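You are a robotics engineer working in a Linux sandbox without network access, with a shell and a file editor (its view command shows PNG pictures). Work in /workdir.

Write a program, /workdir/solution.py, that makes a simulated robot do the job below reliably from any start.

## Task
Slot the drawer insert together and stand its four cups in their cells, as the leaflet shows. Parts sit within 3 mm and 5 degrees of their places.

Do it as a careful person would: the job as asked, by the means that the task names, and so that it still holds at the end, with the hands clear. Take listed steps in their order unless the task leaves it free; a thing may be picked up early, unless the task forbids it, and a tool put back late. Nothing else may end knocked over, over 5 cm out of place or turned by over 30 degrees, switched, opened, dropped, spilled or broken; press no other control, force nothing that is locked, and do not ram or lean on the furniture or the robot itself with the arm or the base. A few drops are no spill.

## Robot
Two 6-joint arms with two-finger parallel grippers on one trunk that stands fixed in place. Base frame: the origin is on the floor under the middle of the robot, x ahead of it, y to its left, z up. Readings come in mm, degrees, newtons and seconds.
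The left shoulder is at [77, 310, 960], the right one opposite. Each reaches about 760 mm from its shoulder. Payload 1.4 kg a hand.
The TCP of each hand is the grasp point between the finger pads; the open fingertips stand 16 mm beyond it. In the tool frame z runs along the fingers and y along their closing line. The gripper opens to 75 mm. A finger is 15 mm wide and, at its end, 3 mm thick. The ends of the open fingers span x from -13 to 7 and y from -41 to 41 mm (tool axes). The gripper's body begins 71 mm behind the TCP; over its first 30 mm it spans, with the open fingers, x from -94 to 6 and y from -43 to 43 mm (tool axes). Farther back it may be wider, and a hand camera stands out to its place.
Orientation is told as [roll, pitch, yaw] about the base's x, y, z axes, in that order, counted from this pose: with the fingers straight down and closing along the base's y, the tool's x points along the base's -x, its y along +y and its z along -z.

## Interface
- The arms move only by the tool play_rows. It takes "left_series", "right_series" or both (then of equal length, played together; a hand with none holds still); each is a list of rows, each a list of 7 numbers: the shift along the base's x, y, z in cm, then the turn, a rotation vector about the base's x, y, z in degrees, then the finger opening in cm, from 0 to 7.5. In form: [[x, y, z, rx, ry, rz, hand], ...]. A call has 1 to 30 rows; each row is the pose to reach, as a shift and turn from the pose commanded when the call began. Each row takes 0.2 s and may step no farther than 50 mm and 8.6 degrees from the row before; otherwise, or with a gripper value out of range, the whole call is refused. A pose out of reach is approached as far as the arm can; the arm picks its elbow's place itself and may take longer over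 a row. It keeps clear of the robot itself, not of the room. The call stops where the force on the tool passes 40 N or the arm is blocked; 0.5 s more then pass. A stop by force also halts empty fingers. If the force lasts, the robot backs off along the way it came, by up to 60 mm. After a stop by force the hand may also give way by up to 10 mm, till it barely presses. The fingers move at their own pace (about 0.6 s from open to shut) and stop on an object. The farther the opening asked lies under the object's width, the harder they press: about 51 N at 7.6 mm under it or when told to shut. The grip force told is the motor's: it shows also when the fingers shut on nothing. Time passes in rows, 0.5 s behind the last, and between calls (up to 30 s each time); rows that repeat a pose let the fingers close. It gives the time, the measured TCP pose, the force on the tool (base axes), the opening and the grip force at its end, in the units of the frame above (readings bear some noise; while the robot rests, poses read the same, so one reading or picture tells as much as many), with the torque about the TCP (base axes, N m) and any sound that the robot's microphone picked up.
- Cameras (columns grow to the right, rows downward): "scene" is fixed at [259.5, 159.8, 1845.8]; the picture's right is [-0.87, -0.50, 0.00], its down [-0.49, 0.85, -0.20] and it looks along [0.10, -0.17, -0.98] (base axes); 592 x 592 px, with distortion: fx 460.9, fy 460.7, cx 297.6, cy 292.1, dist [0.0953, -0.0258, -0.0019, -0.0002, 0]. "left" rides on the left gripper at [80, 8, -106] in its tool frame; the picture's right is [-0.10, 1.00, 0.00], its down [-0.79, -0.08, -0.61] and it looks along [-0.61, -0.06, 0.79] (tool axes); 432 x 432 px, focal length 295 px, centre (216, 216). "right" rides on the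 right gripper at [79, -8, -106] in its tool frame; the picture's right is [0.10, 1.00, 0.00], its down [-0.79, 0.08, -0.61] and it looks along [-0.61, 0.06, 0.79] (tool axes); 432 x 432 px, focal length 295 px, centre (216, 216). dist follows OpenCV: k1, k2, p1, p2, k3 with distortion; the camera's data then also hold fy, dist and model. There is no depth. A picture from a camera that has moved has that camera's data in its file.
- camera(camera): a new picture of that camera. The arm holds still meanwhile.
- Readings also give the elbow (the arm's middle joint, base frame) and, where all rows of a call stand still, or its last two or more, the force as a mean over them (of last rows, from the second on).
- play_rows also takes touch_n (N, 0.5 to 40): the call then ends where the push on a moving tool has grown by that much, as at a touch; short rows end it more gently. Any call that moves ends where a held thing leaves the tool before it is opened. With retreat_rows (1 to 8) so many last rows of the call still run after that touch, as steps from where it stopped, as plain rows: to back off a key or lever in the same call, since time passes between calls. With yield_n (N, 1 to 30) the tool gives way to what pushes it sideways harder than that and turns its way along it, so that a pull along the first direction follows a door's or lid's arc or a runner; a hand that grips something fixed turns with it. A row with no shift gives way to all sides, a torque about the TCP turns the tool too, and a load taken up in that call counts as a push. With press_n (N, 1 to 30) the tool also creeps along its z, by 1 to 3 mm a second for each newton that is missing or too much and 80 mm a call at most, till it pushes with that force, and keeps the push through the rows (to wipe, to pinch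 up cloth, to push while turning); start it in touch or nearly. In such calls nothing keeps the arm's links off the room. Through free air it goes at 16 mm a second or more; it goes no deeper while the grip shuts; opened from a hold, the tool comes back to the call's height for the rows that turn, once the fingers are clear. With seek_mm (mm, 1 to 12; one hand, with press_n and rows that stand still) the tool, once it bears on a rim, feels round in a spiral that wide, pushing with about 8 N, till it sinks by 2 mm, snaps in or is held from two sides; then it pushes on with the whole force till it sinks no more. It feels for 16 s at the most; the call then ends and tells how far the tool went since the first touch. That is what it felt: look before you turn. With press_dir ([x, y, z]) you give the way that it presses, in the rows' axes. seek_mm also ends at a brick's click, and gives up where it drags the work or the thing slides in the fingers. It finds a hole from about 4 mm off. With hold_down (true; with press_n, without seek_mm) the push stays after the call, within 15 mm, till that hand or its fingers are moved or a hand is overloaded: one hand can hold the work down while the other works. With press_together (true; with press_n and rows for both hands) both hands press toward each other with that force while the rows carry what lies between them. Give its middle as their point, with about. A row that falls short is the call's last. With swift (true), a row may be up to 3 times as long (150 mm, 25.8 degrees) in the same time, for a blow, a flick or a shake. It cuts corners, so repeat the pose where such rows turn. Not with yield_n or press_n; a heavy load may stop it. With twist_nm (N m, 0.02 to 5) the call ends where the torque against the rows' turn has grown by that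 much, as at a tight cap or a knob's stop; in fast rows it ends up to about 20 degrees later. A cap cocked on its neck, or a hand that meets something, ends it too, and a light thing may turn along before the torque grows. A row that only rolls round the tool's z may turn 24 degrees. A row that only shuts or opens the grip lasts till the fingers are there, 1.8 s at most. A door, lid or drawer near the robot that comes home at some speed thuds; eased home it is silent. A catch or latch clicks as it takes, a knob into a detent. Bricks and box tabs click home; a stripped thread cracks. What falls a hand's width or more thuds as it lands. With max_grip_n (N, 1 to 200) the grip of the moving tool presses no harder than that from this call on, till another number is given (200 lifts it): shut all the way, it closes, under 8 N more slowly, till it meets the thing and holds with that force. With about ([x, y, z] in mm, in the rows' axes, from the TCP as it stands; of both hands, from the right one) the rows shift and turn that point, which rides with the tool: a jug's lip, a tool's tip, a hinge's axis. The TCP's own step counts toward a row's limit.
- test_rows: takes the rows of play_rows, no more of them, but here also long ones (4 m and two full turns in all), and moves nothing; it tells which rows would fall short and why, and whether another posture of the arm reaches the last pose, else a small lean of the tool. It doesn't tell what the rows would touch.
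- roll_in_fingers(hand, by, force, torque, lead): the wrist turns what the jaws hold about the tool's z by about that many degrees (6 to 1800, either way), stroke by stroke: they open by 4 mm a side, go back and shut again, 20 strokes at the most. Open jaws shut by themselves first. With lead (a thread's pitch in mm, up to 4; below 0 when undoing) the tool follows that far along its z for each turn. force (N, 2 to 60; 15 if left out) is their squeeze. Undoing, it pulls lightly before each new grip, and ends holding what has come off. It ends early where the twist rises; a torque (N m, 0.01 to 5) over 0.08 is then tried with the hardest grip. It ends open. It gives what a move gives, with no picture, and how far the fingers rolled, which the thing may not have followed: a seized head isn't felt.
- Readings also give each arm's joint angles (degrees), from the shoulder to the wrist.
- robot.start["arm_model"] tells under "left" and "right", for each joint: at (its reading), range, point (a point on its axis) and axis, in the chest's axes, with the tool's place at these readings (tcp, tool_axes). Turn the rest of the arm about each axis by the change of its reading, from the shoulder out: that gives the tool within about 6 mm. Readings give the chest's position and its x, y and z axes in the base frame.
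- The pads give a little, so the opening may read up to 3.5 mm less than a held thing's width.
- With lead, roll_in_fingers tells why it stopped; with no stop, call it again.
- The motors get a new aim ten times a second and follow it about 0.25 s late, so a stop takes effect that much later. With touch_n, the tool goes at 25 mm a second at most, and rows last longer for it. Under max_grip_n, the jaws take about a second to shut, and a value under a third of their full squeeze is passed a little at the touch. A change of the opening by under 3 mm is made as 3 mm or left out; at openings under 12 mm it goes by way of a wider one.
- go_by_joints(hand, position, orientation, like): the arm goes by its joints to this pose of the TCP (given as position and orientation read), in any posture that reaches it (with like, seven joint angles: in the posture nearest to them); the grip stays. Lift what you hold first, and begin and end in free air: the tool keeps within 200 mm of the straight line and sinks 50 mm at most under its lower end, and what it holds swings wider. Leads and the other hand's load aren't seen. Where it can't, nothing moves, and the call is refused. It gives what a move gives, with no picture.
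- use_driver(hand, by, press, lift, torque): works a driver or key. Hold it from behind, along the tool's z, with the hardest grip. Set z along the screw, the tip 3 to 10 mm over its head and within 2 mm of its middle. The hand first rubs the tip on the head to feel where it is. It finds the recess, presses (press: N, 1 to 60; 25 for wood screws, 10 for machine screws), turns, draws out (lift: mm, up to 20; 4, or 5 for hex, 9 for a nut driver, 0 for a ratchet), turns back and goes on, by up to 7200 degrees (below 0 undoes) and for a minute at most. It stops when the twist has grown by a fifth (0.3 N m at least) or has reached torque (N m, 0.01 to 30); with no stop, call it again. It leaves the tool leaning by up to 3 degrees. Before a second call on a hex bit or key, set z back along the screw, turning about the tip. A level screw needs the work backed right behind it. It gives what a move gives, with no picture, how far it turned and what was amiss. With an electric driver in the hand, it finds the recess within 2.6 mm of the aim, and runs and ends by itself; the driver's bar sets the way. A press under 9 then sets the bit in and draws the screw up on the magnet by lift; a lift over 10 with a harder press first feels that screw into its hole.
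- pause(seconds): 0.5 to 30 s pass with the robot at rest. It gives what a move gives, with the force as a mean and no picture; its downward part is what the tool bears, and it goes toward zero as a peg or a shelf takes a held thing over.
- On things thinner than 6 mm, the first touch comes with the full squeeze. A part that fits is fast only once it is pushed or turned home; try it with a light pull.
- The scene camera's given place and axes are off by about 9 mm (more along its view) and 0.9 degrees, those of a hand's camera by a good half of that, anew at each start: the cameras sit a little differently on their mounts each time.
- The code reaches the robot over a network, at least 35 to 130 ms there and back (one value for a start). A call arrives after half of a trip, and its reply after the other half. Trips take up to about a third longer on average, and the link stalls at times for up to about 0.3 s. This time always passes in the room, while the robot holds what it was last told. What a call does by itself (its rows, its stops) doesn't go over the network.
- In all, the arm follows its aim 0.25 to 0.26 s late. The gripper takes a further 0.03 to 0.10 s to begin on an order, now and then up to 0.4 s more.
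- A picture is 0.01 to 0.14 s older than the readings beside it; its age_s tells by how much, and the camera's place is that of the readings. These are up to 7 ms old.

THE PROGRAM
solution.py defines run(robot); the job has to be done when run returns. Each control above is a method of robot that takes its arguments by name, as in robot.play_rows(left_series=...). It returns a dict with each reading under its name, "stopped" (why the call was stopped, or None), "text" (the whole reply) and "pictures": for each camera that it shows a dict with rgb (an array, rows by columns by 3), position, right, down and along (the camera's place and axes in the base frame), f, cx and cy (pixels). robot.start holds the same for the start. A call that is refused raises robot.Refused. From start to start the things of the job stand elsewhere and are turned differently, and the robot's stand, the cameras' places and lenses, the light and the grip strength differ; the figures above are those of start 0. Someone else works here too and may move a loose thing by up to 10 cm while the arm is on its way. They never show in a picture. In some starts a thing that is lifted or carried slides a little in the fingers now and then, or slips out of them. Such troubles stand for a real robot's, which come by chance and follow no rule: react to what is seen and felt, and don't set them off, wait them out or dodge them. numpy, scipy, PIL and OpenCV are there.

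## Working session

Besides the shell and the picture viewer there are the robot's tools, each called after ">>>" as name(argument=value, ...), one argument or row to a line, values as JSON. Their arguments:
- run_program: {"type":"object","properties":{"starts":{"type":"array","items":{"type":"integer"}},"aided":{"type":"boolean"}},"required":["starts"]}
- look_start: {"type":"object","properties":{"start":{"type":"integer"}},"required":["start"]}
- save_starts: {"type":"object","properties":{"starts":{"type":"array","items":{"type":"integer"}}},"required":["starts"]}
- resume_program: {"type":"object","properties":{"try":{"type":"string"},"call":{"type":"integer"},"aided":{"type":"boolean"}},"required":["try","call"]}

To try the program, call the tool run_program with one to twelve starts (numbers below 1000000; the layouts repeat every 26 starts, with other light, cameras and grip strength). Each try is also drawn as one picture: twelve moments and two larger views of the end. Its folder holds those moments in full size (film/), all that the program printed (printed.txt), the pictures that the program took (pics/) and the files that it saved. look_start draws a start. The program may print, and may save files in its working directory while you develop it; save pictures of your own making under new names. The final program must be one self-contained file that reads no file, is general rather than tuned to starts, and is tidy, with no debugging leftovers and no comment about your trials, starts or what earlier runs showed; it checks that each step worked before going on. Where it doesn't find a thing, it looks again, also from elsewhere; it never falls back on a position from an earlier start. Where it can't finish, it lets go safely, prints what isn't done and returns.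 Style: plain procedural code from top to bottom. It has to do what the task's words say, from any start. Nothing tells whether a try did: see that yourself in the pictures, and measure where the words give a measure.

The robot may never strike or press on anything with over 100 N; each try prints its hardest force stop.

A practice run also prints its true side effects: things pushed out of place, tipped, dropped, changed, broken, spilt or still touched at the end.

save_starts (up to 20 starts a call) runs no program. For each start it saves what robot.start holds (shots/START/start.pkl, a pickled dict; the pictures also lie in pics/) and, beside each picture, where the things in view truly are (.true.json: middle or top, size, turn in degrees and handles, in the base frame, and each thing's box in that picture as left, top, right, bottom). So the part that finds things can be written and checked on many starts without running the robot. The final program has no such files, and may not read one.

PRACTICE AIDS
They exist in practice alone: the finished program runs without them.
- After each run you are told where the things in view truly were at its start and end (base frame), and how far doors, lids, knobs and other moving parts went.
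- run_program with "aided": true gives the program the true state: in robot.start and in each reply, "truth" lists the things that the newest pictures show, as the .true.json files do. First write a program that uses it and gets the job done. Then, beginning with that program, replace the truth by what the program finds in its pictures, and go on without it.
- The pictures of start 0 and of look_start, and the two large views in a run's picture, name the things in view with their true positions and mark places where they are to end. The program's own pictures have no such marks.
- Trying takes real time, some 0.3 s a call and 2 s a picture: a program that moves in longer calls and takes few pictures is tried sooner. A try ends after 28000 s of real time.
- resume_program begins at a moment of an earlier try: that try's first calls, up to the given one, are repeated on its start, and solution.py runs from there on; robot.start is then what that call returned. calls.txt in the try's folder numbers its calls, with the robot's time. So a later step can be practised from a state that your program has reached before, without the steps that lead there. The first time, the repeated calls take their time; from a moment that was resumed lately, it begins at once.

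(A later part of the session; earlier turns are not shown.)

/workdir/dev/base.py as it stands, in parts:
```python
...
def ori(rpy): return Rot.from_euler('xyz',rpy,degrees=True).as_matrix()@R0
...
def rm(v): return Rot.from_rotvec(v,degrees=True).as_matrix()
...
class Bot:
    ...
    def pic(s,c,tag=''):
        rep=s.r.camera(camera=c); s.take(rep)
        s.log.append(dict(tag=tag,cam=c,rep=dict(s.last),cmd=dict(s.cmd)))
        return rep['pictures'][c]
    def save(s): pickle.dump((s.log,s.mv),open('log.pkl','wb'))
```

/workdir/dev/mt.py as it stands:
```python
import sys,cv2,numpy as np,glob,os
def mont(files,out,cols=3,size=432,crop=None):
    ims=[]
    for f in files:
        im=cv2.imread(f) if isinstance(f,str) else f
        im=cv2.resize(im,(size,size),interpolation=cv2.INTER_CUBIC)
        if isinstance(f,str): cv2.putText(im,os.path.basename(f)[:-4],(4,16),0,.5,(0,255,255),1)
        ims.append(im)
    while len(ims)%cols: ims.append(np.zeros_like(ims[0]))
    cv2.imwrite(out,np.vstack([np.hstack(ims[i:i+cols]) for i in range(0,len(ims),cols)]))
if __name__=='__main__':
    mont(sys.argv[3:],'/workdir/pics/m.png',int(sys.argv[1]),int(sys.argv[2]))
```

```bash
cd /workdir/runs; ls; cat $(ls -d *start26 | tail -1)/printed.txt | cut -c1-200 | sed 's/  */ /g'
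```

```text
002_start1
004_start0
005_start26
 left t 2.8 p [475.2 99.8 902.3] err [-4.8 -0.2 2.3] qlag [-0.1 1.19 -1.39 0.35 1.3 -0.96] F [-6.1, 3.3, -1.2] gap 75.0
0.5 left t 3.6 p [477.8 102.4 903.2] err [-3.45 -1.45 4.82] qlag [ 0.09 1.61 -1.61 0.81 0.68 0.17] F [-7.8, 4.5, -1.9] gap 75.0
1 left t 4.4 p [479.9 103.5 901.5] err [-2.56 -4.21 4.72] qlag [ 0.29 1.23 -1.03 0.65 0.67 0.86] F [-9.0, 4.0, -1.7] gap 75.0
1.5 left t 5.2 p [480.3 106. 899.8] err [-3.34 -5.58 4.58] qlag [ 0.45 1.16 -0.92 0.49 0.75 0.95] F [-8.4, 3.7, -1.9] gap 75.0
2 left t 5.9 p [480.9 110.2 899.1] err [-3.87 -5.27 5.42] qlag [ 0.46 1.69 -1.63 1.02 0.79 0.57] F [-7.7, 3.0, -2.1] gap 75.0
2.5 left t 6.7 p [482.8 114.1 896.9] err [-3.08 -5.27 4.72] qlag [ 0.36 1.46 -1.39 0.95 0.92 0.69] F [-8.8, 3.4, -1.7] gap 75.0
3 left t 7.5 p [484.5 117. 896.6] err [-2.44 -6.28 5.9 ] qlag [ 0.49 1.11 -0.53 0.28 0.74 0.85] F [-9.0, 3.5, -2.1] gap 75.0
3.2 left t 8.3 p [484.4 119.4 896.2] err [-2.96 -5.44 6.08] qlag [ 0.49 1.19 -0.6 0.15 0.56 0.82] F [-5.7, 1.9, 0.3] gap 75.0
3.4 left t 9.2 p [484.8 121.3 895.9] err [-2.97 -5.11 6.35] qlag [ 0.44 1.3 -0.74 0.23 0.61 0.81] F [-8.0, 2.9, -1.0] gap 75.0
3.6 left t 10.0 p [485.7 123. 894.5] err [-2.47 -4.98 5.52] qlag [ 0.34 1.18 -0.71 0.32 0.78 0.84] F [-5.4, 3.5, -1.0] gap 75.0
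3 left t 10.8 p [485.6 122. 894.7] err [-1.34 -1.28 4. ] qlag [ 0.14 0.65 -0.19 -0.14 0.24 -0.07] F [-2.6, 1.1, -0.3] gap 75.0
2 left t 11.7 p [485. 118.6 893.6] err [ 0.23 3.13 -0.08] qlag [-0.12 -0.41 0.69 -0.88 -0.57 -0.41] F [3.7, -2.1, 1.8] gap 75.0
1 left t 12.5 p [483.1 114. 889.3] err [ 0.64 6.29 -7.48] qlag [-0.45 -1.41 0.76 -0.9 -0.66 -0.63] F [9.0, -3.3, 1.8] gap 75.0
0 left t 13.3 p [480.9 106.1 889.6] err [ 0.9 6.1 -10.4] qlag [-0.49 -1.78 0.76 -0.75 -0.49 -0.68] F [8.2, -2.8, 1.4] gap 75.0
-1 left t 14.3 p [478. 97.1 892.7] err [ 0.61 4.75 -10.65] qlag [-0.26 -1.9 0.93 -0.88 -0.69 -0.58] F [8.7, -2.9, 0.7] gap 75.0
-2 left t 15.1 p [474.2 90.5 895.9] err [ -0.42 5.74 -10.91] qlag [-0.35 -1.58 0.38 -0.72 -0.58 -0.51] F [7.5, -3.4, 1.1] gap 75.0
-3 left t 15.9 p [473.3 83.4 899.6] err [ 1.6 6.15 -10.79] qlag [-0.46 -2.13 1.35 -1.34 -0.68 -0.62] F [8.3, -3.1, 1.0] gap 75.0
-3.2 left t 16.7 p [471.8 81. 899.4] err [ 0.7 5.24 -11.72] qlag [-0.34 -1.83 0.63 -0.7 -0.66 -0.39] F [8.1, -3.7, 1.2] gap 75.0
-3.4 left t 17.5 p [471.5 78.7 900.7] err [ 1.01 4.43 -11.16] qlag [-0.27 -1.78 0.65 -0.6 -0.68 -0.31] F [8.6, -4.6, 0.7] gap 75.0
-3.5 left t 18.3 p [471.4 78.6 900.8] err [ 1.22 5.07 -11.43] qlag [-0.3 -1.87 0.75 -0.72 -0.79 -0.44] F [7.3, -3.8, 0.5] gap 75.0
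-3.6 left t 19.1 p [471. 77.6 902.2] err [ 1.13 4.82 -10.4 ] qlag [-0.28 -1.73 0.74 -0.75 -0.8 -0.27] F [8.3, -3.4, 0.2] gap 75.0
0 left t 20.1 p [478.4 94.4 905.9] err [-1.6 -5.6 5.9] qlag [ 0.38 1.38 -1.1 1.08 0.71 0.8 ] F [-8.8, 4.3, -2.3] gap 75.0
 left t 21.7 p [403.5 0.8 905.4] err [3.5 0.8 5.4] qlag [-0.1 0.83 -0.09 0.48 -0.55 -0.61] F [-9.1, 7.6, -1.6] gap 75.0
 left t 23.4 p [398. 2.2 850.9] err [-2. 2.2 -9.1] qlag [-0.39 -1.43 0.36 -0.59 0.74 0.74] F [7.3, -5.6, 0.4] gap 75.0
 left t 24.9 p [516.2 0.4 866. ] err [-3.8 0.4 6. ] qlag [-0.11 0.2 1.35 -2.5 0.88 0.46] F [-8.2, 5.7, -0.5] gap 75.0
 left t 27.6 p [495.7 61.3 844.6] err [ -4.3 1.3 -15.4] qlag [ 0.27 -0.97 -1.62 1.47 -0.74 0.94] F [0.6, -0.8, -3.4] gap 75.0
 left t 29.5 p [485.2 204.1 946.2] err [ 5.2 4.1 -3.8] qlag [-0.31 -1. 0.72 0.37 -0.87 0.37] F [5.8, -0.3, 0.1] gap 75.0
 left t 31.1 p [449.5 232.4 984.6] err [-0.5 2.4 -5.4] qlag [ 0.04 -0.91 0.5 -1.05 -0.88 -0.86] F [5.3, 0.8, 1.9] gap 75.0
 left t 33.5 p [379.4 60.5 951.7] err [-0.6 0.5 1.7] qlag [-0.22 0.97 -1.07 0.93 0.77 -1.04] F [-4.8, 4.9, -2.7] gap 75.0
 left t 35.3 p [448.7 100.6 905.7] err [-1.3 0.6 5.7] qlag [ 0.15 1.56 -1.31 0.75 -0.57 0.79] F [-8.4, 3.8, -2.4] gap 75.0
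 left t 38.4 p [449.8 94.8 905.6] err [-0.2 -5.2 5.6] qlag [ 0.48 0.95 -0.34 0.79 0.5 -0.91] F [-3.3, 1.7, 0.2] gap 75.0
 left t 40.9 p [399.6 148.6 997.4] err [-0.4 -1.4 -2.6] qlag [ 0.44 -1.08 0.93 -1.01 -0.75 0.99] F [4.6, -3.6, 2.1] gap 75.0
 left t 43.8 p [469.9 130.3 853.6] err [-0.1 0.3 3.6] qlag [-0.26 1.25 -1.25 1.01 0.48 0.85] F [-8.4, 4.1, -1.2] gap 75.0
 left t 46.5 p [447.3 -57.8 855.9] err [-2.7 2.2 5.9] qlag [-0.23 1.24 -0.95 -0.3 1.06 -1.06] F [-6.0, 6.5, -0.1] gap 75.0
 left t 48.9 p [448.8 245.3 916.9] err [ -1.2 0.3 -13.1] qlag [ 0.09 -1.43 -0.85 0.81 -0.46 0.8 ] F [0.2, -0.3, -2.6] gap 75.0
 left t 51.8 p [433.5 362.3 879.9] err [ 3.5 2.3 -0.1] qlag [ 0.28 -0.35 0.6 0.47 -1.13 1.1 ] F [1.6, -0.4, 1.0] gap 75.0
 right t 57.6 p [474. -99.6 900.7] err [-6. 0.4 0.7] qlag [-0.01 1.02 -1.44 0.2 -1.23 0.9 ] F [-6.5, -3.6, -0.9] gap 75.0
 right t 59.3 p [401.6 -1.5 904. ] err [ 1.6 -1.5 4. ] qlag [-0.06 1.4 -1.48 1.11 0.79 0.55] F [-6.2, -4.3, -2.3] gap 75.0
 right t 60.8 p [396.1 -2.5 849.2] err [ -3.9 -2.5 -10.8] qlag [ 0.24 -1.4 -0.09 -0.44 -0.67 -0.81] F [7.6, 5.2, 0.2] gap 75.0
 right t 62.2 p [513.6 -0.6 866.7] err [-6.4 -0.6 6.7] qlag [-0.05 1. 0.03 -1.92 -0.77 -0.75] F [-6.6, -4.7, -0.2] gap 75.0
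 right t 64.9 p [497.2 -59.8 844.7] err [ -2.8 0.2 -15.3] qlag [-0.37 -1.41 -0.82 1.18 0.82 -0.96] F [2.0, 1.0, -2.3] gap 75.0
 right t 66.8 p [ 483.3 -202.9 941.7] err [ 3.3 -2.9 -8.3] qlag [ 0.08 -1.11 -0.04 0.87 1.02 -0.62] F [2.7, 0.7, -1.2] gap 75.0
 right t 68.3 p [ 450.2 -230.1 983.6] err [ 0.2 -0.1 -6.4] qlag [-0.39 -1.11 0.49 -0.73 0.94 0.68] F [6.0, -0.9, 1.6] gap 75.0
 right t 70.8 p [379.9 -59.8 953.2] err [-0.1 0.2 3.2] qlag [ 0.16 0.98 -0.76 0.8 -0.7 1. ] F [-4.6, -4.1, -1.9] gap 75.0
 right t 72.5 p [449. -99.6 903.6] err [-1. 0.4 3.6] qlag [-0.29 1.25 -1.28 0.97 0.78 -1.21] F [-8.0, -4.0, -2.6] gap 75.0
 right t 75.5 p [449.4 -96.1 904.7] err [-0.6 3.9 4.7] qlag [-0.39 0.85 -0.37 0.64 -0.43 1.06] F [-5.3, -2.9, -1.2] gap 75.0
 right t 78.0 p [ 398.8 -147.5 997.9] err [-1.2 2.5 -2.1] qlag [-0.68 -0.94 0.86 -1. 0.93 -1.39] F [3.6, 3.8, 3.1] gap 75.0
 right t 80.9 p [ 468.9 -129.2 853.3] err [-1.1 0.8 3.3] qlag [ 0.17 1.19 -1.19 0.92 -0.68 -1.24] F [-7.5, -4.2, -1.5] gap 75.0
 right t 83.6 p [446.5 56.1 856.4] err [-3.5 -3.9 6.4] qlag [ 0.27 1.65 -1.58 -0.21 -1.02 1.36] F [-7.5, -8.6, -1.6] gap 75.0
 right t 85.7 p [ 424.9 -162.6 839.4] err [ 4.9 -2.6 -10.6] qlag [ 0.38 -1.98 0.8 0.75 0.59 -0.32] F [6.8, 2.9, -1.1] gap 75.0
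 right t 88.7 p [ 477.7 -229.7 824.9] err [-2.3 0.3 -5.1] qlag [-0.27 -1.13 0.7 -0.68 0.62 -1.29] F [5.4, 1.0, -0.5] gap 75.0
 right t 93.8 p [431.3 -80.8 854.6] err [ 1.3 -0.8 4.6] qlag [ 0.3 0.74 -0.17 0.25 -0.26 1.08] F [-6.3, -4.6, -1.3] gap 75.0
 right t 96.9 p [ 354.5 -299.9 875.9] err [ 4.5 0.1 -4.1] qlag [-0.19 -1.34 0.78 0.44 0.6 -1.09] F [6.2, 0.7, 0.1] gap 75.0
 right t 99.2 p [ 592.5 -300.2 874.8] err [-7.5 -0.2 4.8] qlag [-0.05 1.25 -0.59 -1.66 0.36 -0.54] F [-8.6, 1.0, -0.6] gap 75.0
```

```bash
cd /workdir/runs/005_start26/pics; ls *right.png | tr '\n' ' '; F=($(ls *right.png)); python3 /workdir/dev/mt.py 3 480 ${F[5]} ${F[6]} ${F[13]} ${F[14]} ${F[16]} ${F[17]}
```

```text
000_right.png 064_right.png 066_right.png 068_right.png 071_right.png 073_right.png 075_right.png 078_right.png 080_right.png 082_right.png 085_right.png 087_right.png 090_right.png 092_right.png 095_right.png 098_right.png 100_right.png 103_right.png 
```

View /workdir/pics/m.png

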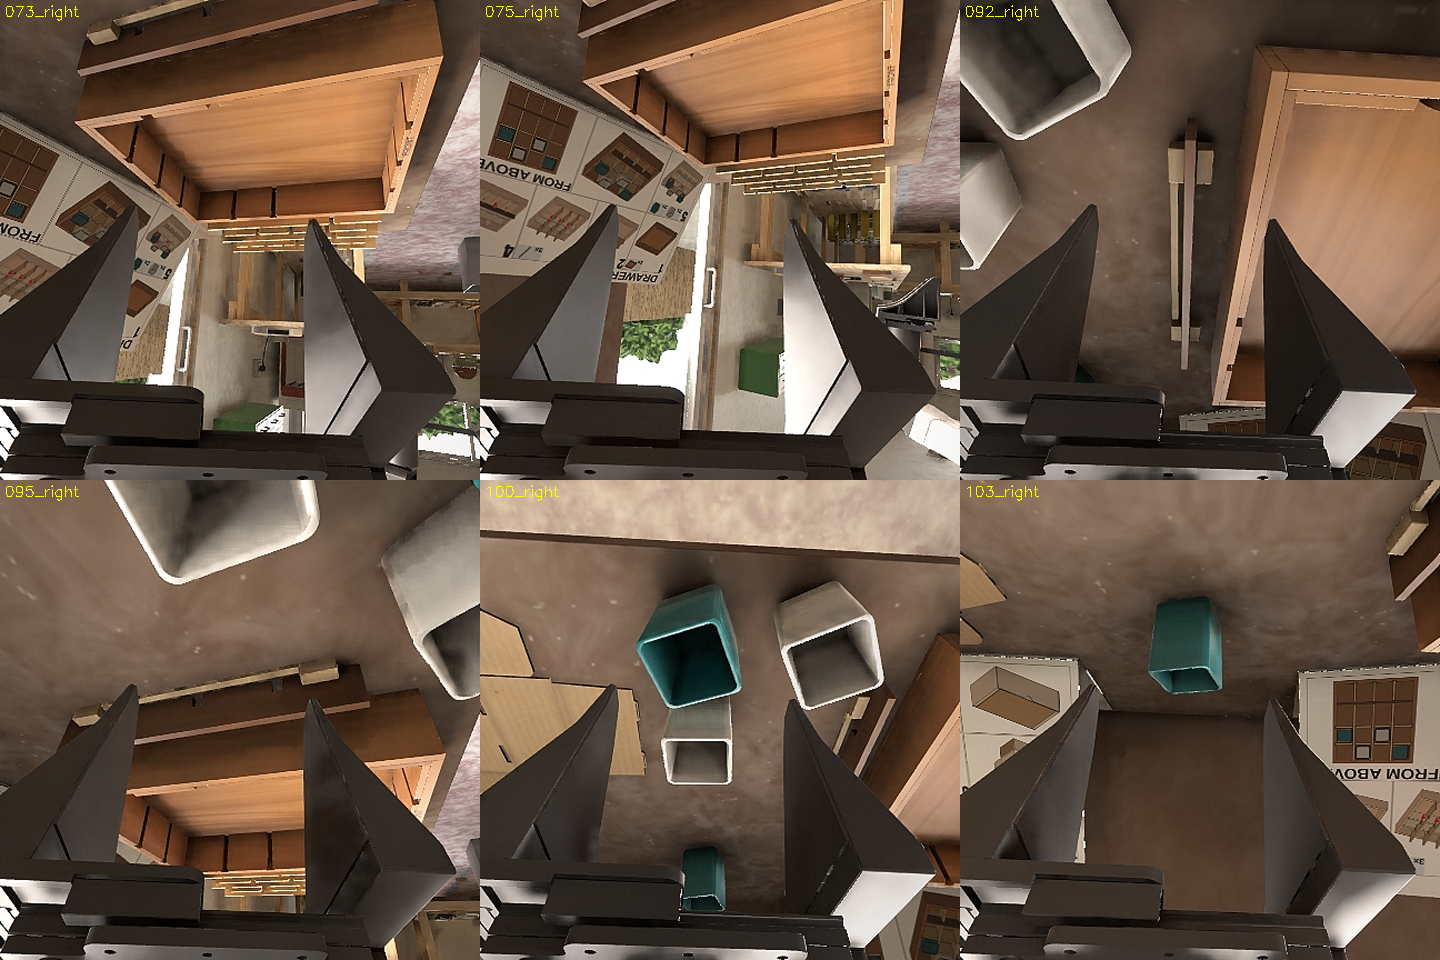

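```bash
cd /workdir/dev; cat > vis0.py <<'E'
import numpy as np, cv2, pickle, glob
from scipy.spatial.transform import Rotation as Rot
from base import *
def pose(p=(0,0,0),R=np.eye(3)):
    T=np.eye(4); T[:3,:3]=R; T[:3,3]=p; return T
inv=np.linalg.inv
def app(T,P): return np.asarray(P,float)@T[:3,:3].T+T[:3,3]
def camT(pic):
    u,_,v=np.linalg.svd(np.array([pic['right'],pic['down'],pic['along']]).T)
    return pose(pic['position'],u@v)
def proj(pic,Pc):
    z=np.maximum(Pc[...,2],1e-3); x=Pc[...,0]/z; y=Pc[...,1]/z
    d=pic.get('dist')
    if d is not None:
        r=np.minimum(x*x+y*y,1.5); k=1+d[0]*r+d[1]*r*r+d[4]*r**3
        x,y=x*k+2*d[2]*x*y+d[3]*(r+2*x*x), y*k+d[2]*(r+2*y*y)+2*d[3]*x*y
    return np.stack([pic['f']*x+pic['cx'],pic.get('fy',pic['f'])*y+pic['cy']],-1)
def ray(pic,uv):
    K=np.array([[pic['f'],0,pic['cx']],[0,pic.get('fy',pic['f']),pic['cy']],[0,0,1.]])
    n=cv2.undistortPoints(np.asarray(uv,float).reshape(-1,1,2),K,np.asarray(pic.get('dist',np.zeros(5)),float)).reshape(-1,2)
    return np.c_[n,np.ones(len(n))]
def onplane(pic,T,uv,ax,val):
    d=ray(pic,uv)@T[:3,:3].T; t=(val-T[ax,3])/d[:,ax]
    return T[:3,3]+d*t[:,None]
def toolT(rep,h): return pose(rep[h+'_position'],ori(rep[h+'_orientation']))
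E
python3 - <<'E'
from vis0 import *
log,mv=pickle.load(open('../runs/005_start26/log.pkl','rb'))
# mean picture of gripper
for h in('left','right'):
    A=np.array([l['rep']['pictures'][h]['rgb'] for l in log if l['cam']==h]).astype(np.float32)
    G=np.median([np.hypot(cv2.Sobel(np.log(a.mean(2)+15),cv2.CV_32F,1,0),cv2.Sobel(np.log(a.mean(2)+15),cv2.CV_32F,0,1)) for a in A],0)
    im=np.clip(A.mean(0)*1.2+G[...,None]*[60,60,0],0,255).astype(np.uint8)[160:]
    im=cv2.resize(im,None,fx=3,fy=3,interpolation=cv2.INTER_CUBIC)
    for x in range(0,432,20): cv2.line(im,(x*3+1,0),(x*3+1,8),(0,255,255)); cv2.putText(im,str(x),(x*3-10,20),0,.4,(0,255,255))
    for y in range(180,432,20): cv2.line(im,(0,(y-160)*3+1),(8,(y-160)*3+1),(0,255,255)); cv2.putText(im,str(y),(10,(y-160)*3+5),0,.4,(0,255,255))
    cv2.imwrite(f'../pics/g_{h}.png',im[...,::-1])
    l=[l for l in log if l['cam']==h]
    X=np.mean([inv(toolT(k['rep'],h))@camT(k['rep']['pictures'][h]) for k in l],0); print(h); print(np.round(X,4).tolist())
E
```

```text
left
[[-0.0979, -0.7873, -0.6087, 79.2903], [0.9952, -0.0782, -0.059, 7.8651], [-0.0011, -0.6116, 0.7912, -106.8069], [0.0, 0.0, 0.0, 1.0]]
right
[[0.0979, -0.7865, -0.6098, 78.9605], [0.9952, 0.0766, 0.061, -7.9612], [-0.0013, -0.6128, 0.7902, -106.5099], [0.0, 0.0, 0.0, 1.0]]
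```

View /workdir/pics/g_left.png

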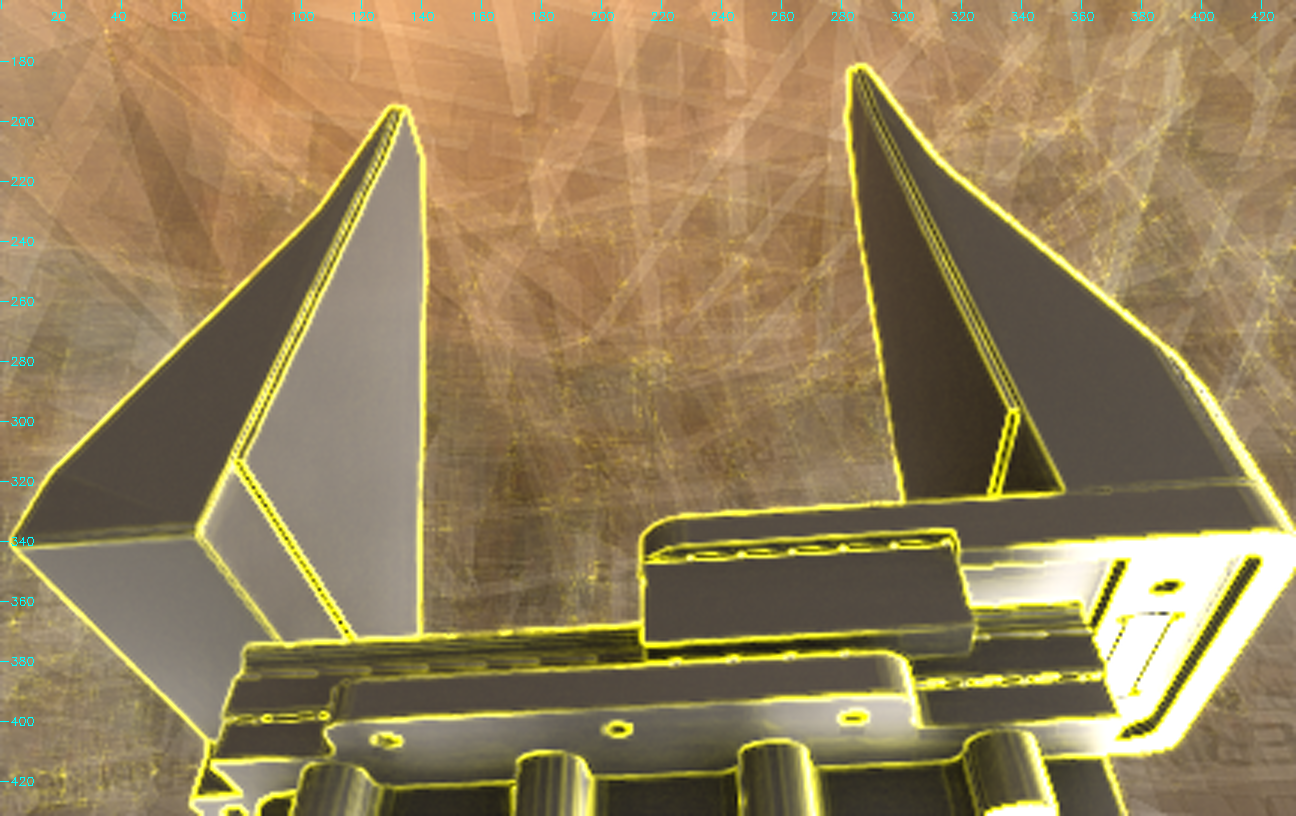

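```bash
cd /workdir/dev; python3 - <<'E'
from vis0 import *
log,mv=pickle.load(open('../runs/005_start26/log.pkl','rb'))
l=[l for l in log if l['cam']=='left'][0]; pic=l['rep']['pictures']['left']; X=inv(toolT(l['rep'],'left'))@camT(pic)
print(onplane(pic,X,[[133,195],[136,197],[141,214],[141,250],[139,370],[79,312],[117,372],[66,338]],1,-37.5))
print(onplane(pic,X,[[285,181],[282,184],[282,200],[300,326],[338,296],[354,323]],1,37.5))
ims=[]
for h in('left','right'):
    A=[];
    for s in range(40):
        d=pickle.load(open(f'../shots/{s}/start.pkl','rb')); A.append(d['pictures'][h]['rgb'])
    A=np.array(A).astype(np.float32)
    ims.append(A.mean(0))
cv2.imwrite('../pics/m.png',np.hstack(ims)[150:,:,::-1]*1.3)
E
```

```text
[[  8.05 -37.5    7.36]
 [  5.01 -37.5   10.19]
 [ -4.9  -37.5    9.75]
 [-16.06 -37.5   -4.33]
 [-46.38 -37.5  -46.92]
 [ 11.64 -37.5  -57.64]
 [-24.29 -37.5  -57.78]
 [ 12.49 -37.5  -65.95]]
[[ -5.89  37.5   30.94]
 [-12.42  37.5   38.49]
 [-22.14  37.5   36.32]
 [-59.34  37.5  -22.67]
 [  3.29  37.5  -51.55]
 [  6.66  37.5  -62.75]][ WARN:0@0.422] global loadsave.cpp:1063 imwrite_ Unsupported depth image for selected encoder is fallbacked to CV_8U.
```

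View /workdir/pics/m.png

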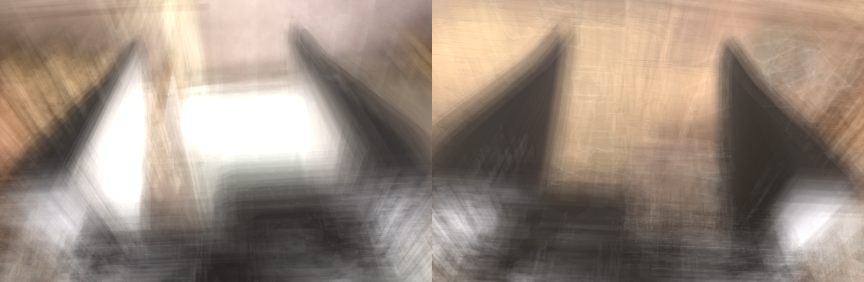

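```bash
cd /workdir/dev; python3 - <<'E'
from vis0 import *
log,mv=pickle.load(open('../runs/005_start26/log.pkl','rb'))
l=[l for l in log if l['cam']=='left'][0]; pic=l['rep']['pictures']['left']; X=inv(toolT(l['rep'],'left'))@camT(pic)
print(X[:3,3])
def st(a,b):
    d=ray(pic,[a,b])@X[:3,:3].T
    r=np.hypot(d[:,0],d[:,2]); s=d[:,1]/r; return s,d[:,[0,2]]/r[:,None]
for n,a,b in [('tipin',(135.7,195.7),(282.7,183)),('crease',(79,312),(338.7,295.7))]:
    s,e=st(a,b); D=75/(s[1]-s[0]); print(n,'camy',-37.5-D*s[0], X[[0,2],3]+D*e)
for cy in (11.,):
  for n,a,b in [('tipout',(129.3,195.7),(289,182)),('k1',(106.3,229),(311.3,211.3)),('k2',(17,317),(400,288))]:
    s,e=st(a,b); D=-2*cy/(s[0]+s[1]); print(n,cy+D*s, X[[0,2],3]+D*e)
E
```

```text
[  79.87    7.72 -107.18]
tipin camy 11.252063229643767 [[-0.12 19.5 ]
 [ 0.08 19.63]]
crease camy 9.640796301936732 [[  8.74 -55.54]
 [  8.8  -55.46]]
tipout [-39.48  39.48] [[ 2.57 15.74]
 [ 2.73 15.84]]
k1 [-43.75  43.75] [[ 2.5  -9.43]
 [ 3.11 -8.95]]
k2 [-57.07  57.07] [[  6.45 -54.31]
 [  7.36 -53.08]]
```

```bash
cd /workdir/dev; cat > v1.py <<'E'
from vis0 import *
from scipy.ndimage import gaussian_filter1d, maximum_filter1d
def inside(boxes,P):
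    return ((P[:,None,:]>boxes[:,0::2])&(P[:,None,:]<boxes[:,1::2])).all(2).any(1)
def make_shape(boxes,colour,dark=(),step=14.,keep=None):
    boxes=np.array(boxes,float).reshape(-1,6); P=[];D=[]
    for ax in range(3):
        u,v=(ax+1)%3,(ax+2)%3
        cuts=np.unique(boxes[:,2*ax:2*ax+2]); mids=(cuts[1:]+cuts[:-1])/2
        lines={(b[2*u+i],b[2*v+j]) for b in boxes for i in(0,1) for j in(0,1)}
        for a,c in sorted(lines):
            Q=np.zeros((len(mids),3)); Q[:,ax]=mids; code=np.zeros(len(mids),int)
            for k,(du,dv) in enumerate([(1,1),(-1,1),(-1,-1),(1,-1)]):
                Q[:,u]=a+.05*du; Q[:,v]=c+.05*dv; code+=inside(boxes,Q)<<k
            i=0
            while i<len(mids):
                j=i
                while j<len(mids) and code[j]==code[i]: j+=1
                if bin(code[i]).count('1')%2:
                    n=max(1,round((cuts[j]-cuts[i])/step)); L=(cuts[j]-cuts[i])/n
                    for k in range(n):
                        p=np.zeros(3); p[[ax,u,v]]=cuts[i]+L*(k+.5),a,c
                        P.append(p); D.append(np.eye(3)[ax]*L*.4)
                i=j
    P=np.array(P);D=np.array(D)
    if keep: k=keep(P,D); P=P[k];D=D[k]
    return dict(boxes=boxes,P=P,D=D,colour=np.log(colour),dark=np.array(dark,float).reshape(-1,6))
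def cast(o,d,bodies):
    best=np.full(len(d),np.inf); col=np.full((len(d),3),np.nan)
    for b in bodies:
        Ti=inv(b['T']); ob=app(Ti,o); db=d@Ti[:3,:3].T; B=b['shape']['boxes']
        r=1/np.where(np.abs(db)<1e-9,1e-9,db)
        t0=(B[:,0::2]-ob)*r[:,None]; t1=(B[:,1::2]-ob)*r[:,None]
        lo=np.minimum(t0,t1); near=lo.max(2); far=np.maximum(t0,t1).min(2)
        near[(near>far)|(near<0)]=np.inf
        k=near.argmin(1); i=np.arange(len(d)); t=near[i,k]; hit=t<best
        if not hit.any(): continue
        ax=lo[i,k].argmax(1)[hit]
        shade=-.6*(1-np.abs(b['T'][2,ax]))-.6*inside(b['shape']['dark'],ob+db[hit]*t[hit,None])
        col[hit]=b['shape']['colour']+shade[:,None]; best[hit]=t[hit]
    return best,col
def make_view(pic,T,mask=None):
    rgb=pic['rgb'].astype(np.float32)
    return dict(pic=pic,T=T,rgb=rgb,mask=np.zeros(rgb.shape[:2],bool) if mask is None else mask)
def edges(view,body,bodies):
    s=body['shape']; P=app(body['T'],s['P']); D=s['D']@body['T'][:3,:3].T
    C=inv(view['T']); pic=view['pic']; Pc=app(C,P)
    a=proj(pic,app(C,P-D)); b=proj(pic,app(C,P+D)); uv=(a+b)/2; L=np.linalg.norm(b-a,axis=1)
    H,W=view['mask'].shape
    ok=(Pc[:,2]>25)&(L>1.5)&(np.minimum(a,b).min(1)>3)&(np.maximum(a,b).max(1)<W-4)
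    for e in(a,b):
        i=np.clip(e,0,W-1).astype(int); ok&=~view['mask'][i[:,1],i[:,0]]
    idx=np.flatnonzero(ok); o=view['T'][:3,3]
    if len(idx):
        t,_=cast(o,np.vstack([P[idx]-D[idx]*.7,P[idx]+D[idx]*.7])-o,bodies)
        idx=idx[(t.reshape(2,-1)>.998).all(0)]
    if not len(idx): return None
    uv=proj(pic,Pc[idx]); tg=(b-a)[idx]/2; n=np.c_[-tg[:,1],tg[:,0]]/np.linalg.norm(tg,axis=1)[:,None]
    offs=np.array([-2.2,-.4,.4,2.2])
    _,col=cast(o,ray(pic,uv+offs[:,None,None]*n)@view['T'][:3,:3].T,bodies); col=col.reshape(4,-1,3)
    clean=(np.nan_to_num(np.abs(col[0]-col[1])+np.abs(col[2]-col[3])).sum(1)<.05)
    G=np.stack([((proj(pic,Pc[idx]+C[:3,k]*.1)-uv)*n).sum(1)*10 for k in range(3)],1)
    return dict(P=P[idx],uv=uv,tg=tg,n=n,G=G,want=col[2]-col[1],clean=clean,idx=idx,sides=col[1:3])
def strips(view,E,offs):
    k=np.linspace(-1,1,7)
    g=(E['uv'][:,None,None]+offs[:,None,None]*E['n'][:,None,None]+k[:,None]*E['tg'][:,None,None]).astype(np.float32)
    S=cv2.remap(view['rgb'],g.reshape(len(g),-1,2),None,cv2.INTER_LINEAR,borderMode=cv2.BORDER_REPLICATE)
    return S.reshape(len(g),len(offs),7,3)
MIX=np.array([[1/3,1/3,1/3],[1.6,-1.6,0],[.5,.5,-1]]).T
def response(view,E,offs,h):
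    S=np.log(strips(view,E,offs)+15)@MIX
    g=S[:,2*h:]-S[:,:-2*h]; m=g.mean(2); sd=np.sqrt(g.var(2).sum(2))
    mag=np.linalg.norm(m,axis=2)
    w=np.nan_to_num(E['want'])@MIX; wn=np.linalg.norm(w,axis=1)
    cos=(m*w[:,None]).sum(2)/(mag*wn[:,None]+1e-6)
    sure=np.clip((wn-.15)/.3,0,1)[:,None]
    return mag*mag/(mag+.7*sd+1e-6)*(1-sure*.85*np.clip(.6-cos,0,1))
def twist(frame,x):
    return frame@pose(x[:3],rm(x[3:]))@inv(frame)
def jac(E,view,body,groups):
    J=[]
    for g in groups:
        s=any(m is body for m in g['members'])-any(m is view for m in g['members'])
        F=g['frame']; J.append(s*np.c_[E['G']@F[:3,:3],np.cross(E['P']-F[:3,3],E['G'])@F[:3,:3]*np.pi/180]*g['sigma'])
    return np.hstack(J)
def group(members,frame,sigma): return dict(members=members,frame=frame.copy(),sigma=np.array(sigma,float))
def place(groups,start,u):
    for m,T in start: m['T']=T
    for k,g in enumerate(groups):
        for m in g['members']: m['T']=twist(g['frame'],u[6*k:6*k+6]*g['sigma'])@m['T']
def search(views,targets,bodies,groups,u,rng):
    parts=[(v,E,jac(E,v,b,groups)) for v in views for b in targets for E in[edges(v,b,bodies)] if E]
    if not parts: return [u]
    J=np.vstack([p[2] for p in parts]); spread=np.sqrt((J*J).sum(1).mean())
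    R=int(np.clip(3*spread+5,8,70)); offs=np.arange(-R-1,R+2.)
    r=np.vstack([response(v,E,offs,1) for v,E,_ in parts])
    r=np.where(r>=maximum_filter1d(r,3,axis=1),r/(r+.12),0)
    w=np.clip(np.hstack([np.linalg.norm(p[1]['tg'],axis=1) for p in parts])/3,.3,1)
    lam,V=np.linalg.eigh(J.T@J/len(J)); lam=np.maximum(lam,0)
    U=rng.normal(size=(2500,len(u)))*1.15-u; U[0]=0; rows=np.arange(len(J))
    blur=max(spread/3.5,1.)
    while True:
        d=np.arange(-R,R+1); K=np.exp(-.5*((d[:,None]-d)/blur)**2)
        nz=r@K; nz=np.minimum(nz,1); L=np.log(.25+.75*nz/(nz.mean(1,keepdims=True)+.08))*w[:,None]
        L=np.c_[np.zeros(len(L))-.3,L,np.zeros(len(L))-.3].astype(np.float32)
        for it in range(2):
            o=np.clip(np.rint(U@J.T).astype(int)+R+1,0,2*R+2)
            sc=L[rows,o].sum(1)-1.5*((U+u)**2).sum(1)
            top=[]; left=np.argsort(-sc)[:500]
            while len(left) and len(top)<12:
                top.append(left[0]); left=left[(((U[left]-U[left[0]])@V)**2@lam)>(1.2*blur)**2]
            B=U[top]; step=np.minimum(blur*.5/np.sqrt(lam+1e-9),.6)
            U=np.vstack([B,np.repeat(B,70,0)+(rng.normal(size=(70*len(B),len(u)))*step*rng.uniform(.3,1,(70*len(B),1)))@V.T])
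        if blur<=1: return [u+b for b,s in zip(B,sc[top]) if s>sc[top[0]]-.25*abs(sc[top[0]])-3][:4]
        blur=max(1.,blur*.6)
def polish(views,targets,bodies,groups,start,u,windows=(2.5,1.5,1.5)):
    for win in windows:
        place(groups,start,u); J=[];off=[];w=[];who=[];sup=[];Es=[]
        for i,v in enumerate(views):
            for j,b in enumerate(targets):
                E=edges(v,b,bodies)
                if not E: continue
                offs=np.arange(-win-1.5,win+1.6,.5); r=response(v,E,offs,2); d=offs[2:-2]
                S=strips(v,E,offs).mean(2); lin=np.linalg.norm(S[:,4:]-S[:,:-4],axis=2)
                peak=np.zeros_like(r,bool); peak[:,1:-1]=(lin[:,1:-1]>=lin[:,2:])&(lin[:,1:-1]>lin[:,:-2])
                k=np.clip((r*peak*np.exp(-.5*(d/win)**2)).argmax(1),1,len(d)-2); a=np.arange(len(k))
                l,c,h=lin[a,k-1],lin[a,k],lin[a,k+1]; s=r[a,k]*peak[a,k]; s=s*s/(s*s+.08**2)
                off.append(d[k]+.25*np.clip((l-h)/np.minimum(l-2*c+h,-1e-6),-1,1))
                w.append(s*np.where(E['clean'],1,.25)*np.clip(np.linalg.norm(E['tg'],axis=1)/3,.3,1)); J.append(jac(E,v,b,groups))
                who+=[(i,j)]*len(k); sup.append(s); Es.append(E)
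        if not J: return u,dict(score=-1e9,count=np.zeros((len(views),len(targets))),share=np.zeros((len(views),len(targets))))
        J=np.vstack(J);off=np.hstack(off);w=np.hstack(w);sup=np.hstack(sup); du=np.zeros(len(u))
        for c in(win*.6,win*.4,.5,.5):
            e=off-J@du; ww=w/(1+(e/c)**2)**2/.5**2
            A=J.T@(J*ww[:,None])+np.eye(len(u)); du=np.linalg.solve(A,J.T@(ww*off)-u)
        u=u+du
    place(groups,start,u); e=off-J@du; good=sup*np.exp(-.5*(e/.8)**2); who=np.array(who)
    n=np.zeros((len(views),len(targets))); g=n.copy(); np.add.at(n,tuple(who.T),1); np.add.at(g,tuple(who.T),good)
    return u,dict(score=(good-.25).sum()-.7*u@u,count=g,share=g/np.maximum(n,1),cov=inv(A),e=e,w=w,Es=Es,u=u,rms=np.sqrt((ww*e*e).sum()/ww.sum()))
def fit(views,targets,bodies,groups,wide=True,seed=0):
    start=[(m,m['T']) for g in groups for m in g['members']]; u=np.zeros(6*len(groups))
    C=search(views,targets,bodies,groups,u,np.random.default_rng(seed)) if wide else [u]
    res=[polish(views,targets,bodies,groups,start,c,(4,2.5) if wide else(2.5,)) for c in C]
    u=max(res,key=lambda r:r[1]['score'])[0]
    return polish(views,targets,bodies,groups,start,u,(2,1.5))[1]
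def draw(view,targets,bodies,k=1):
    im=cv2.resize(view['pic']['rgb'],None,fx=k,fy=k,interpolation=cv2.INTER_CUBIC)[...,::-1].copy()
    m=cv2.resize(view['mask'].astype(np.uint8),None,fx=k,fy=k,interpolation=0)>0; im[m,0]=im[m,0]//2+100
    for j,b in enumerate(targets):
        E=edges(view,b,bodies)
        if E:
            for p,t in zip(E['uv'],E['tg']):
                f=lambda q:tuple(np.rint(((q+.5)*k-.5)*16).astype(int).tolist())
                cv2.line(im,f(p-t*.6),f(p+t*.6),[(0,255,0),(255,255,0),(255,0,255),(0,0,255)][j%4],1,cv2.LINE_AA,4)
    return im
def hull_mask(pic,C,clouds,grow):
    m=np.zeros(pic['rgb'].shape[:2],np.uint8)
    for P in clouds:
        Q=app(C,P); f=Q[:,2]>8
        if not f.any(): continue
        if not f.all():
            a=Q[f][:,None]; b=Q[~f][None]; Q=np.vstack([Q[f],(a+(b-a)*((a[...,2]-8)/(a[...,2]-b[...,2]))[...,None]).reshape(-1,3)])
        cv2.fillConvexPoly(m,cv2.convexHull(np.clip(proj(pic,Q),-2e4,2e4).astype(np.int32)),1)
    return cv2.dilate(m,np.ones((2*grow+1,2*grow+1),np.uint8))>0
def corners(b): return np.array([[x,y,z] for x in b[:2] for y in b[2:4] for z in b[4:]],float)
def hand_clouds(gap):
    F=np.array([[1,0,17],[1,3,17],[-6,0,17],[-6,3,17],[9,21,-60],[10,0,-64],[10,22,-66],[-55,0,-62],[-55,20,-62]])
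    return [(F+[0,gap/2,0])*[1,s,1] for s in(1,-1)]+[corners([-94,9,-48,48,-100,-62])]
def frame_shape(shell=7,wall=12,floor=6,gw=7,gy=(-60,0,60),gx=(20,80),L=150,W=130,H=56):
    B=[[-L,L,-W,W,0,floor]]; dark=[]
    for s in(1,-1):
        B+=[[*sorted([s*L,s*(L-shell)]),-W,W,0,H],[-L,L,*sorted([s*W,s*(W-shell)]),0,H]]
        ys=[-W]+[g+k*gw/2 for g in gy for k in(-1,1)]+[W]; xs=[-L]+[g+k*gw/2 for g in gx for k in(-1,1)]+[L]
        ex=sorted([s*L,s*(L-wall)]); ey=sorted([s*W,s*(W-wall)])
        B+=[[*ex,a,b,0,H] for a,b in zip(ys[::2],ys[1::2])]+[[a,b,*ey,0,H] for a,b in zip(xs[::2],xs[1::2])]
        dark+=[[*sorted([s*(L-shell+.1),s*(L-wall+.01)]),g-gw/2-.1,g+gw/2+.1,0,H-.1] for g in gy]
        dark+=[[g-gw/2-.1,g+gw/2+.1,*sorted([s*(W-shell+.1),s*(W-wall+.01)]),0,H-.1] for g in gx]
    keep=lambda P,D:(P[:,2]>1)&((np.abs(D).sum(1)>3.2))
    return make_shape(B,[225,145,95],dark,keep=keep)
TABLE=dict(shape=make_shape([[310,1100,-1500,520,700,740]],[125,95,80],step=500),T=np.eye(4))
E
cat > t1.py <<'E'
from v1 import *
import mt,sys
fr=dict(shape=frame_shape(),T=pose([520,0,740],rm([0,0,-1])))
print(len(fr['shape']['P']))
log,mv=pickle.load(open('../runs/005_start26/log.pkl','rb'))
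ims=[];V=[]
for l in log:
    h=l['cam']
    if h=='scene': continue
    pic=l['rep']['pictures'][h]; Tt=toolT(l['rep'],h); T=camT(pic)
    v=make_view(pic,T,hull_mask(pic,inv(T)@Tt,hand_clouds(75),8))
    t=time.time()
    g=group([v],Tt,[7,7,7,2.5,2.5,2.5]); q=fit([v],[fr],[fr,TABLE],[g])
    print(h,Tt[:3,3],q['u']*g['sigma'],q['count'][0],q['share'][0],'%.2f %.2fs'%(q['rms'],time.time()-t))
    ims.append(draw(v,[fr],[fr,TABLE])); V.append((h,v,l,q['share'][0,0]))
pickle.dump(V,open('V26.pkl','wb'))
mt.mont(ims[:12],'../pics/m.png',4,432)
E
python3 t1.py
```

```text
246
left [403.5   0.8 905.4] [ 2.67 12.73 -2.6  -3.71  1.44 -0.2 ] [83.77] [0.91] 0.13 0.04s
left [398.    2.2 850.9] [ 5.7  14.61 -0.48 -3.57  2.48 -0.19] [57.89] [0.88] 0.13 0.05s
left [516.2   0.4 866. ] [ 6.87  9.62  1.37 -2.71  3.29  0.48] [76.44] [0.77] 0.19 0.07s
left [495.7  61.3 844.6] [13.59  5.84 -1.26  1.06  3.35 -0.93] [87.03] [0.77] 0.20 0.07s
left [485.2 204.1 946.2] [11.11  3.72 -1.05  1.46  2.28 -2.  ] [167.46] [0.82] 0.16 0.07s
left [449.5 232.4 984.6] [10.58  2.71  1.01  1.42  2.24 -2.13] [179.11] [0.83] 0.18 0.07s
left [379.4  60.5 951.7] [ 8.43 13.49 -1.45 -2.37  2.68  0.08] [137.17] [0.87] 0.15 0.08s
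left [448.7 100.6 905.7] [10.21  8.58 -3.58 -0.76  3.36 -0.22] [112.52] [0.86] 0.13 0.07s
left [449.8  94.8 905.6] [ 3.21  5.66 -2.87 -3.93  0.9   0.5 ] [61.03] [0.86] 0.13 0.05s
left [399.6 148.6 997.4] [10.16  8.43 -0.4  -1.58  3.05  0.09] [132.54] [0.88] 0.12 0.09s
left [469.9 130.3 853.6] [13.39  3.6  -1.74  0.2   1.11 -1.24] [36.75] [0.75] 0.15 0.04s
left [447.3 -57.8 855.9] [ 4.2  19.66 -0.09 -1.82  3.51  0.87] [67.86] [0.83] 0.22 0.05s
left [448.8 245.3 916.9] [ 5.61  6.72 -2.13 -1.4   2.6  -0.5 ] [26.7] [0.92] 0.09 0.03s
left [433.5 362.3 879.9] [ 2.51 -2.38  2.86  1.73  1.23 -2.13] [111.44] [0.82] 0.20 0.06s
right [401.6  -1.5 904. ] [ 5.77 11.7   3.63 -0.88 -2.11  2.38] [89.16] [0.89] 0.15 0.05s
right [396.1  -2.5 849.2] [ 5.6  11.21  3.05 -0.53 -1.7   2.67] [53.82] [0.85] 0.16 0.05s
right [513.6  -0.6 866.7] [ 2.23  9.09 -1.49 -1.03 -1.02  2.07] [78.53] [0.83] 0.20 0.06s
right [497.2 -59.8 844.7] [ 2.2  11.84  1.31  1.61 -0.44  1.53] [69.84] [0.78] 0.17 0.06s
right [ 483.3 -202.9  941.7] [ 4.13 10.87 -1.52  1.87 -0.16  1.29] [176.61] [0.84] 0.15 0.08s
right [ 450.2 -230.1  983.6] [ 3.55 12.83 -3.21  1.7  -0.43  0.8 ] [156.8] [0.84] 0.17 0.12s
right [379.9 -59.8 953.2] [ 4.7  13.5   0.7  -0.   -2.14  2.31] [145.84] [0.82] 0.15 0.08s
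right [449.  -99.6 903.6] [ 3.47 13.27  1.09  1.26 -1.6   2.19] [125.84] [0.87] 0.14 0.07s
right [449.4 -96.1 904.7] [ 5.82 12.83 -1.28 -1.18 -1.14  2.52] [73.88] [0.88] 0.13 0.05s
right [ 398.8 -147.5  997.9] [ 4.81 13.41 -1.84  0.33 -2.1   2.22] [129.4] [0.87] 0.14 0.09s
right [ 468.9 -129.2  853.3] [ 3.45  9.51  1.13  1.36 -0.91  2.37] [43.23] [0.86] 0.18 0.04s
right [446.5  56.1 856.4] [ 5.26  8.72 -3.32 -0.77 -1.07  1.85] [70.68] [0.79] 0.18 0.06s
right [ 424.9 -162.6  839.4] [ 5.1   7.73  1.17 -0.77 -2.    2.56] [35.16] [0.86] 0.10 0.04s
right [ 477.7 -229.7  824.9] [ 3.46  6.13 -1.85  1.13  0.43  0.66] [18.09] [0.75] 0.12 0.02s
right [431.3 -80.8 854.6] [ 6.15  8.7  -1.44 -2.51 -0.34  2.98] [51.43] [0.87] 0.14 0.05s
right [ 354.5 -299.9  875.9] [-1.29  2.57 -1.69 -0.29 -0.33  0.56] [7.1] [0.71] 0.07 0.02s
right [ 592.5 -300.2  874.8] [ 1.62  1.59 -0.57 -0.18 -0.08 -0.95] [3.65] [0.73] 0.05 0.02s
```

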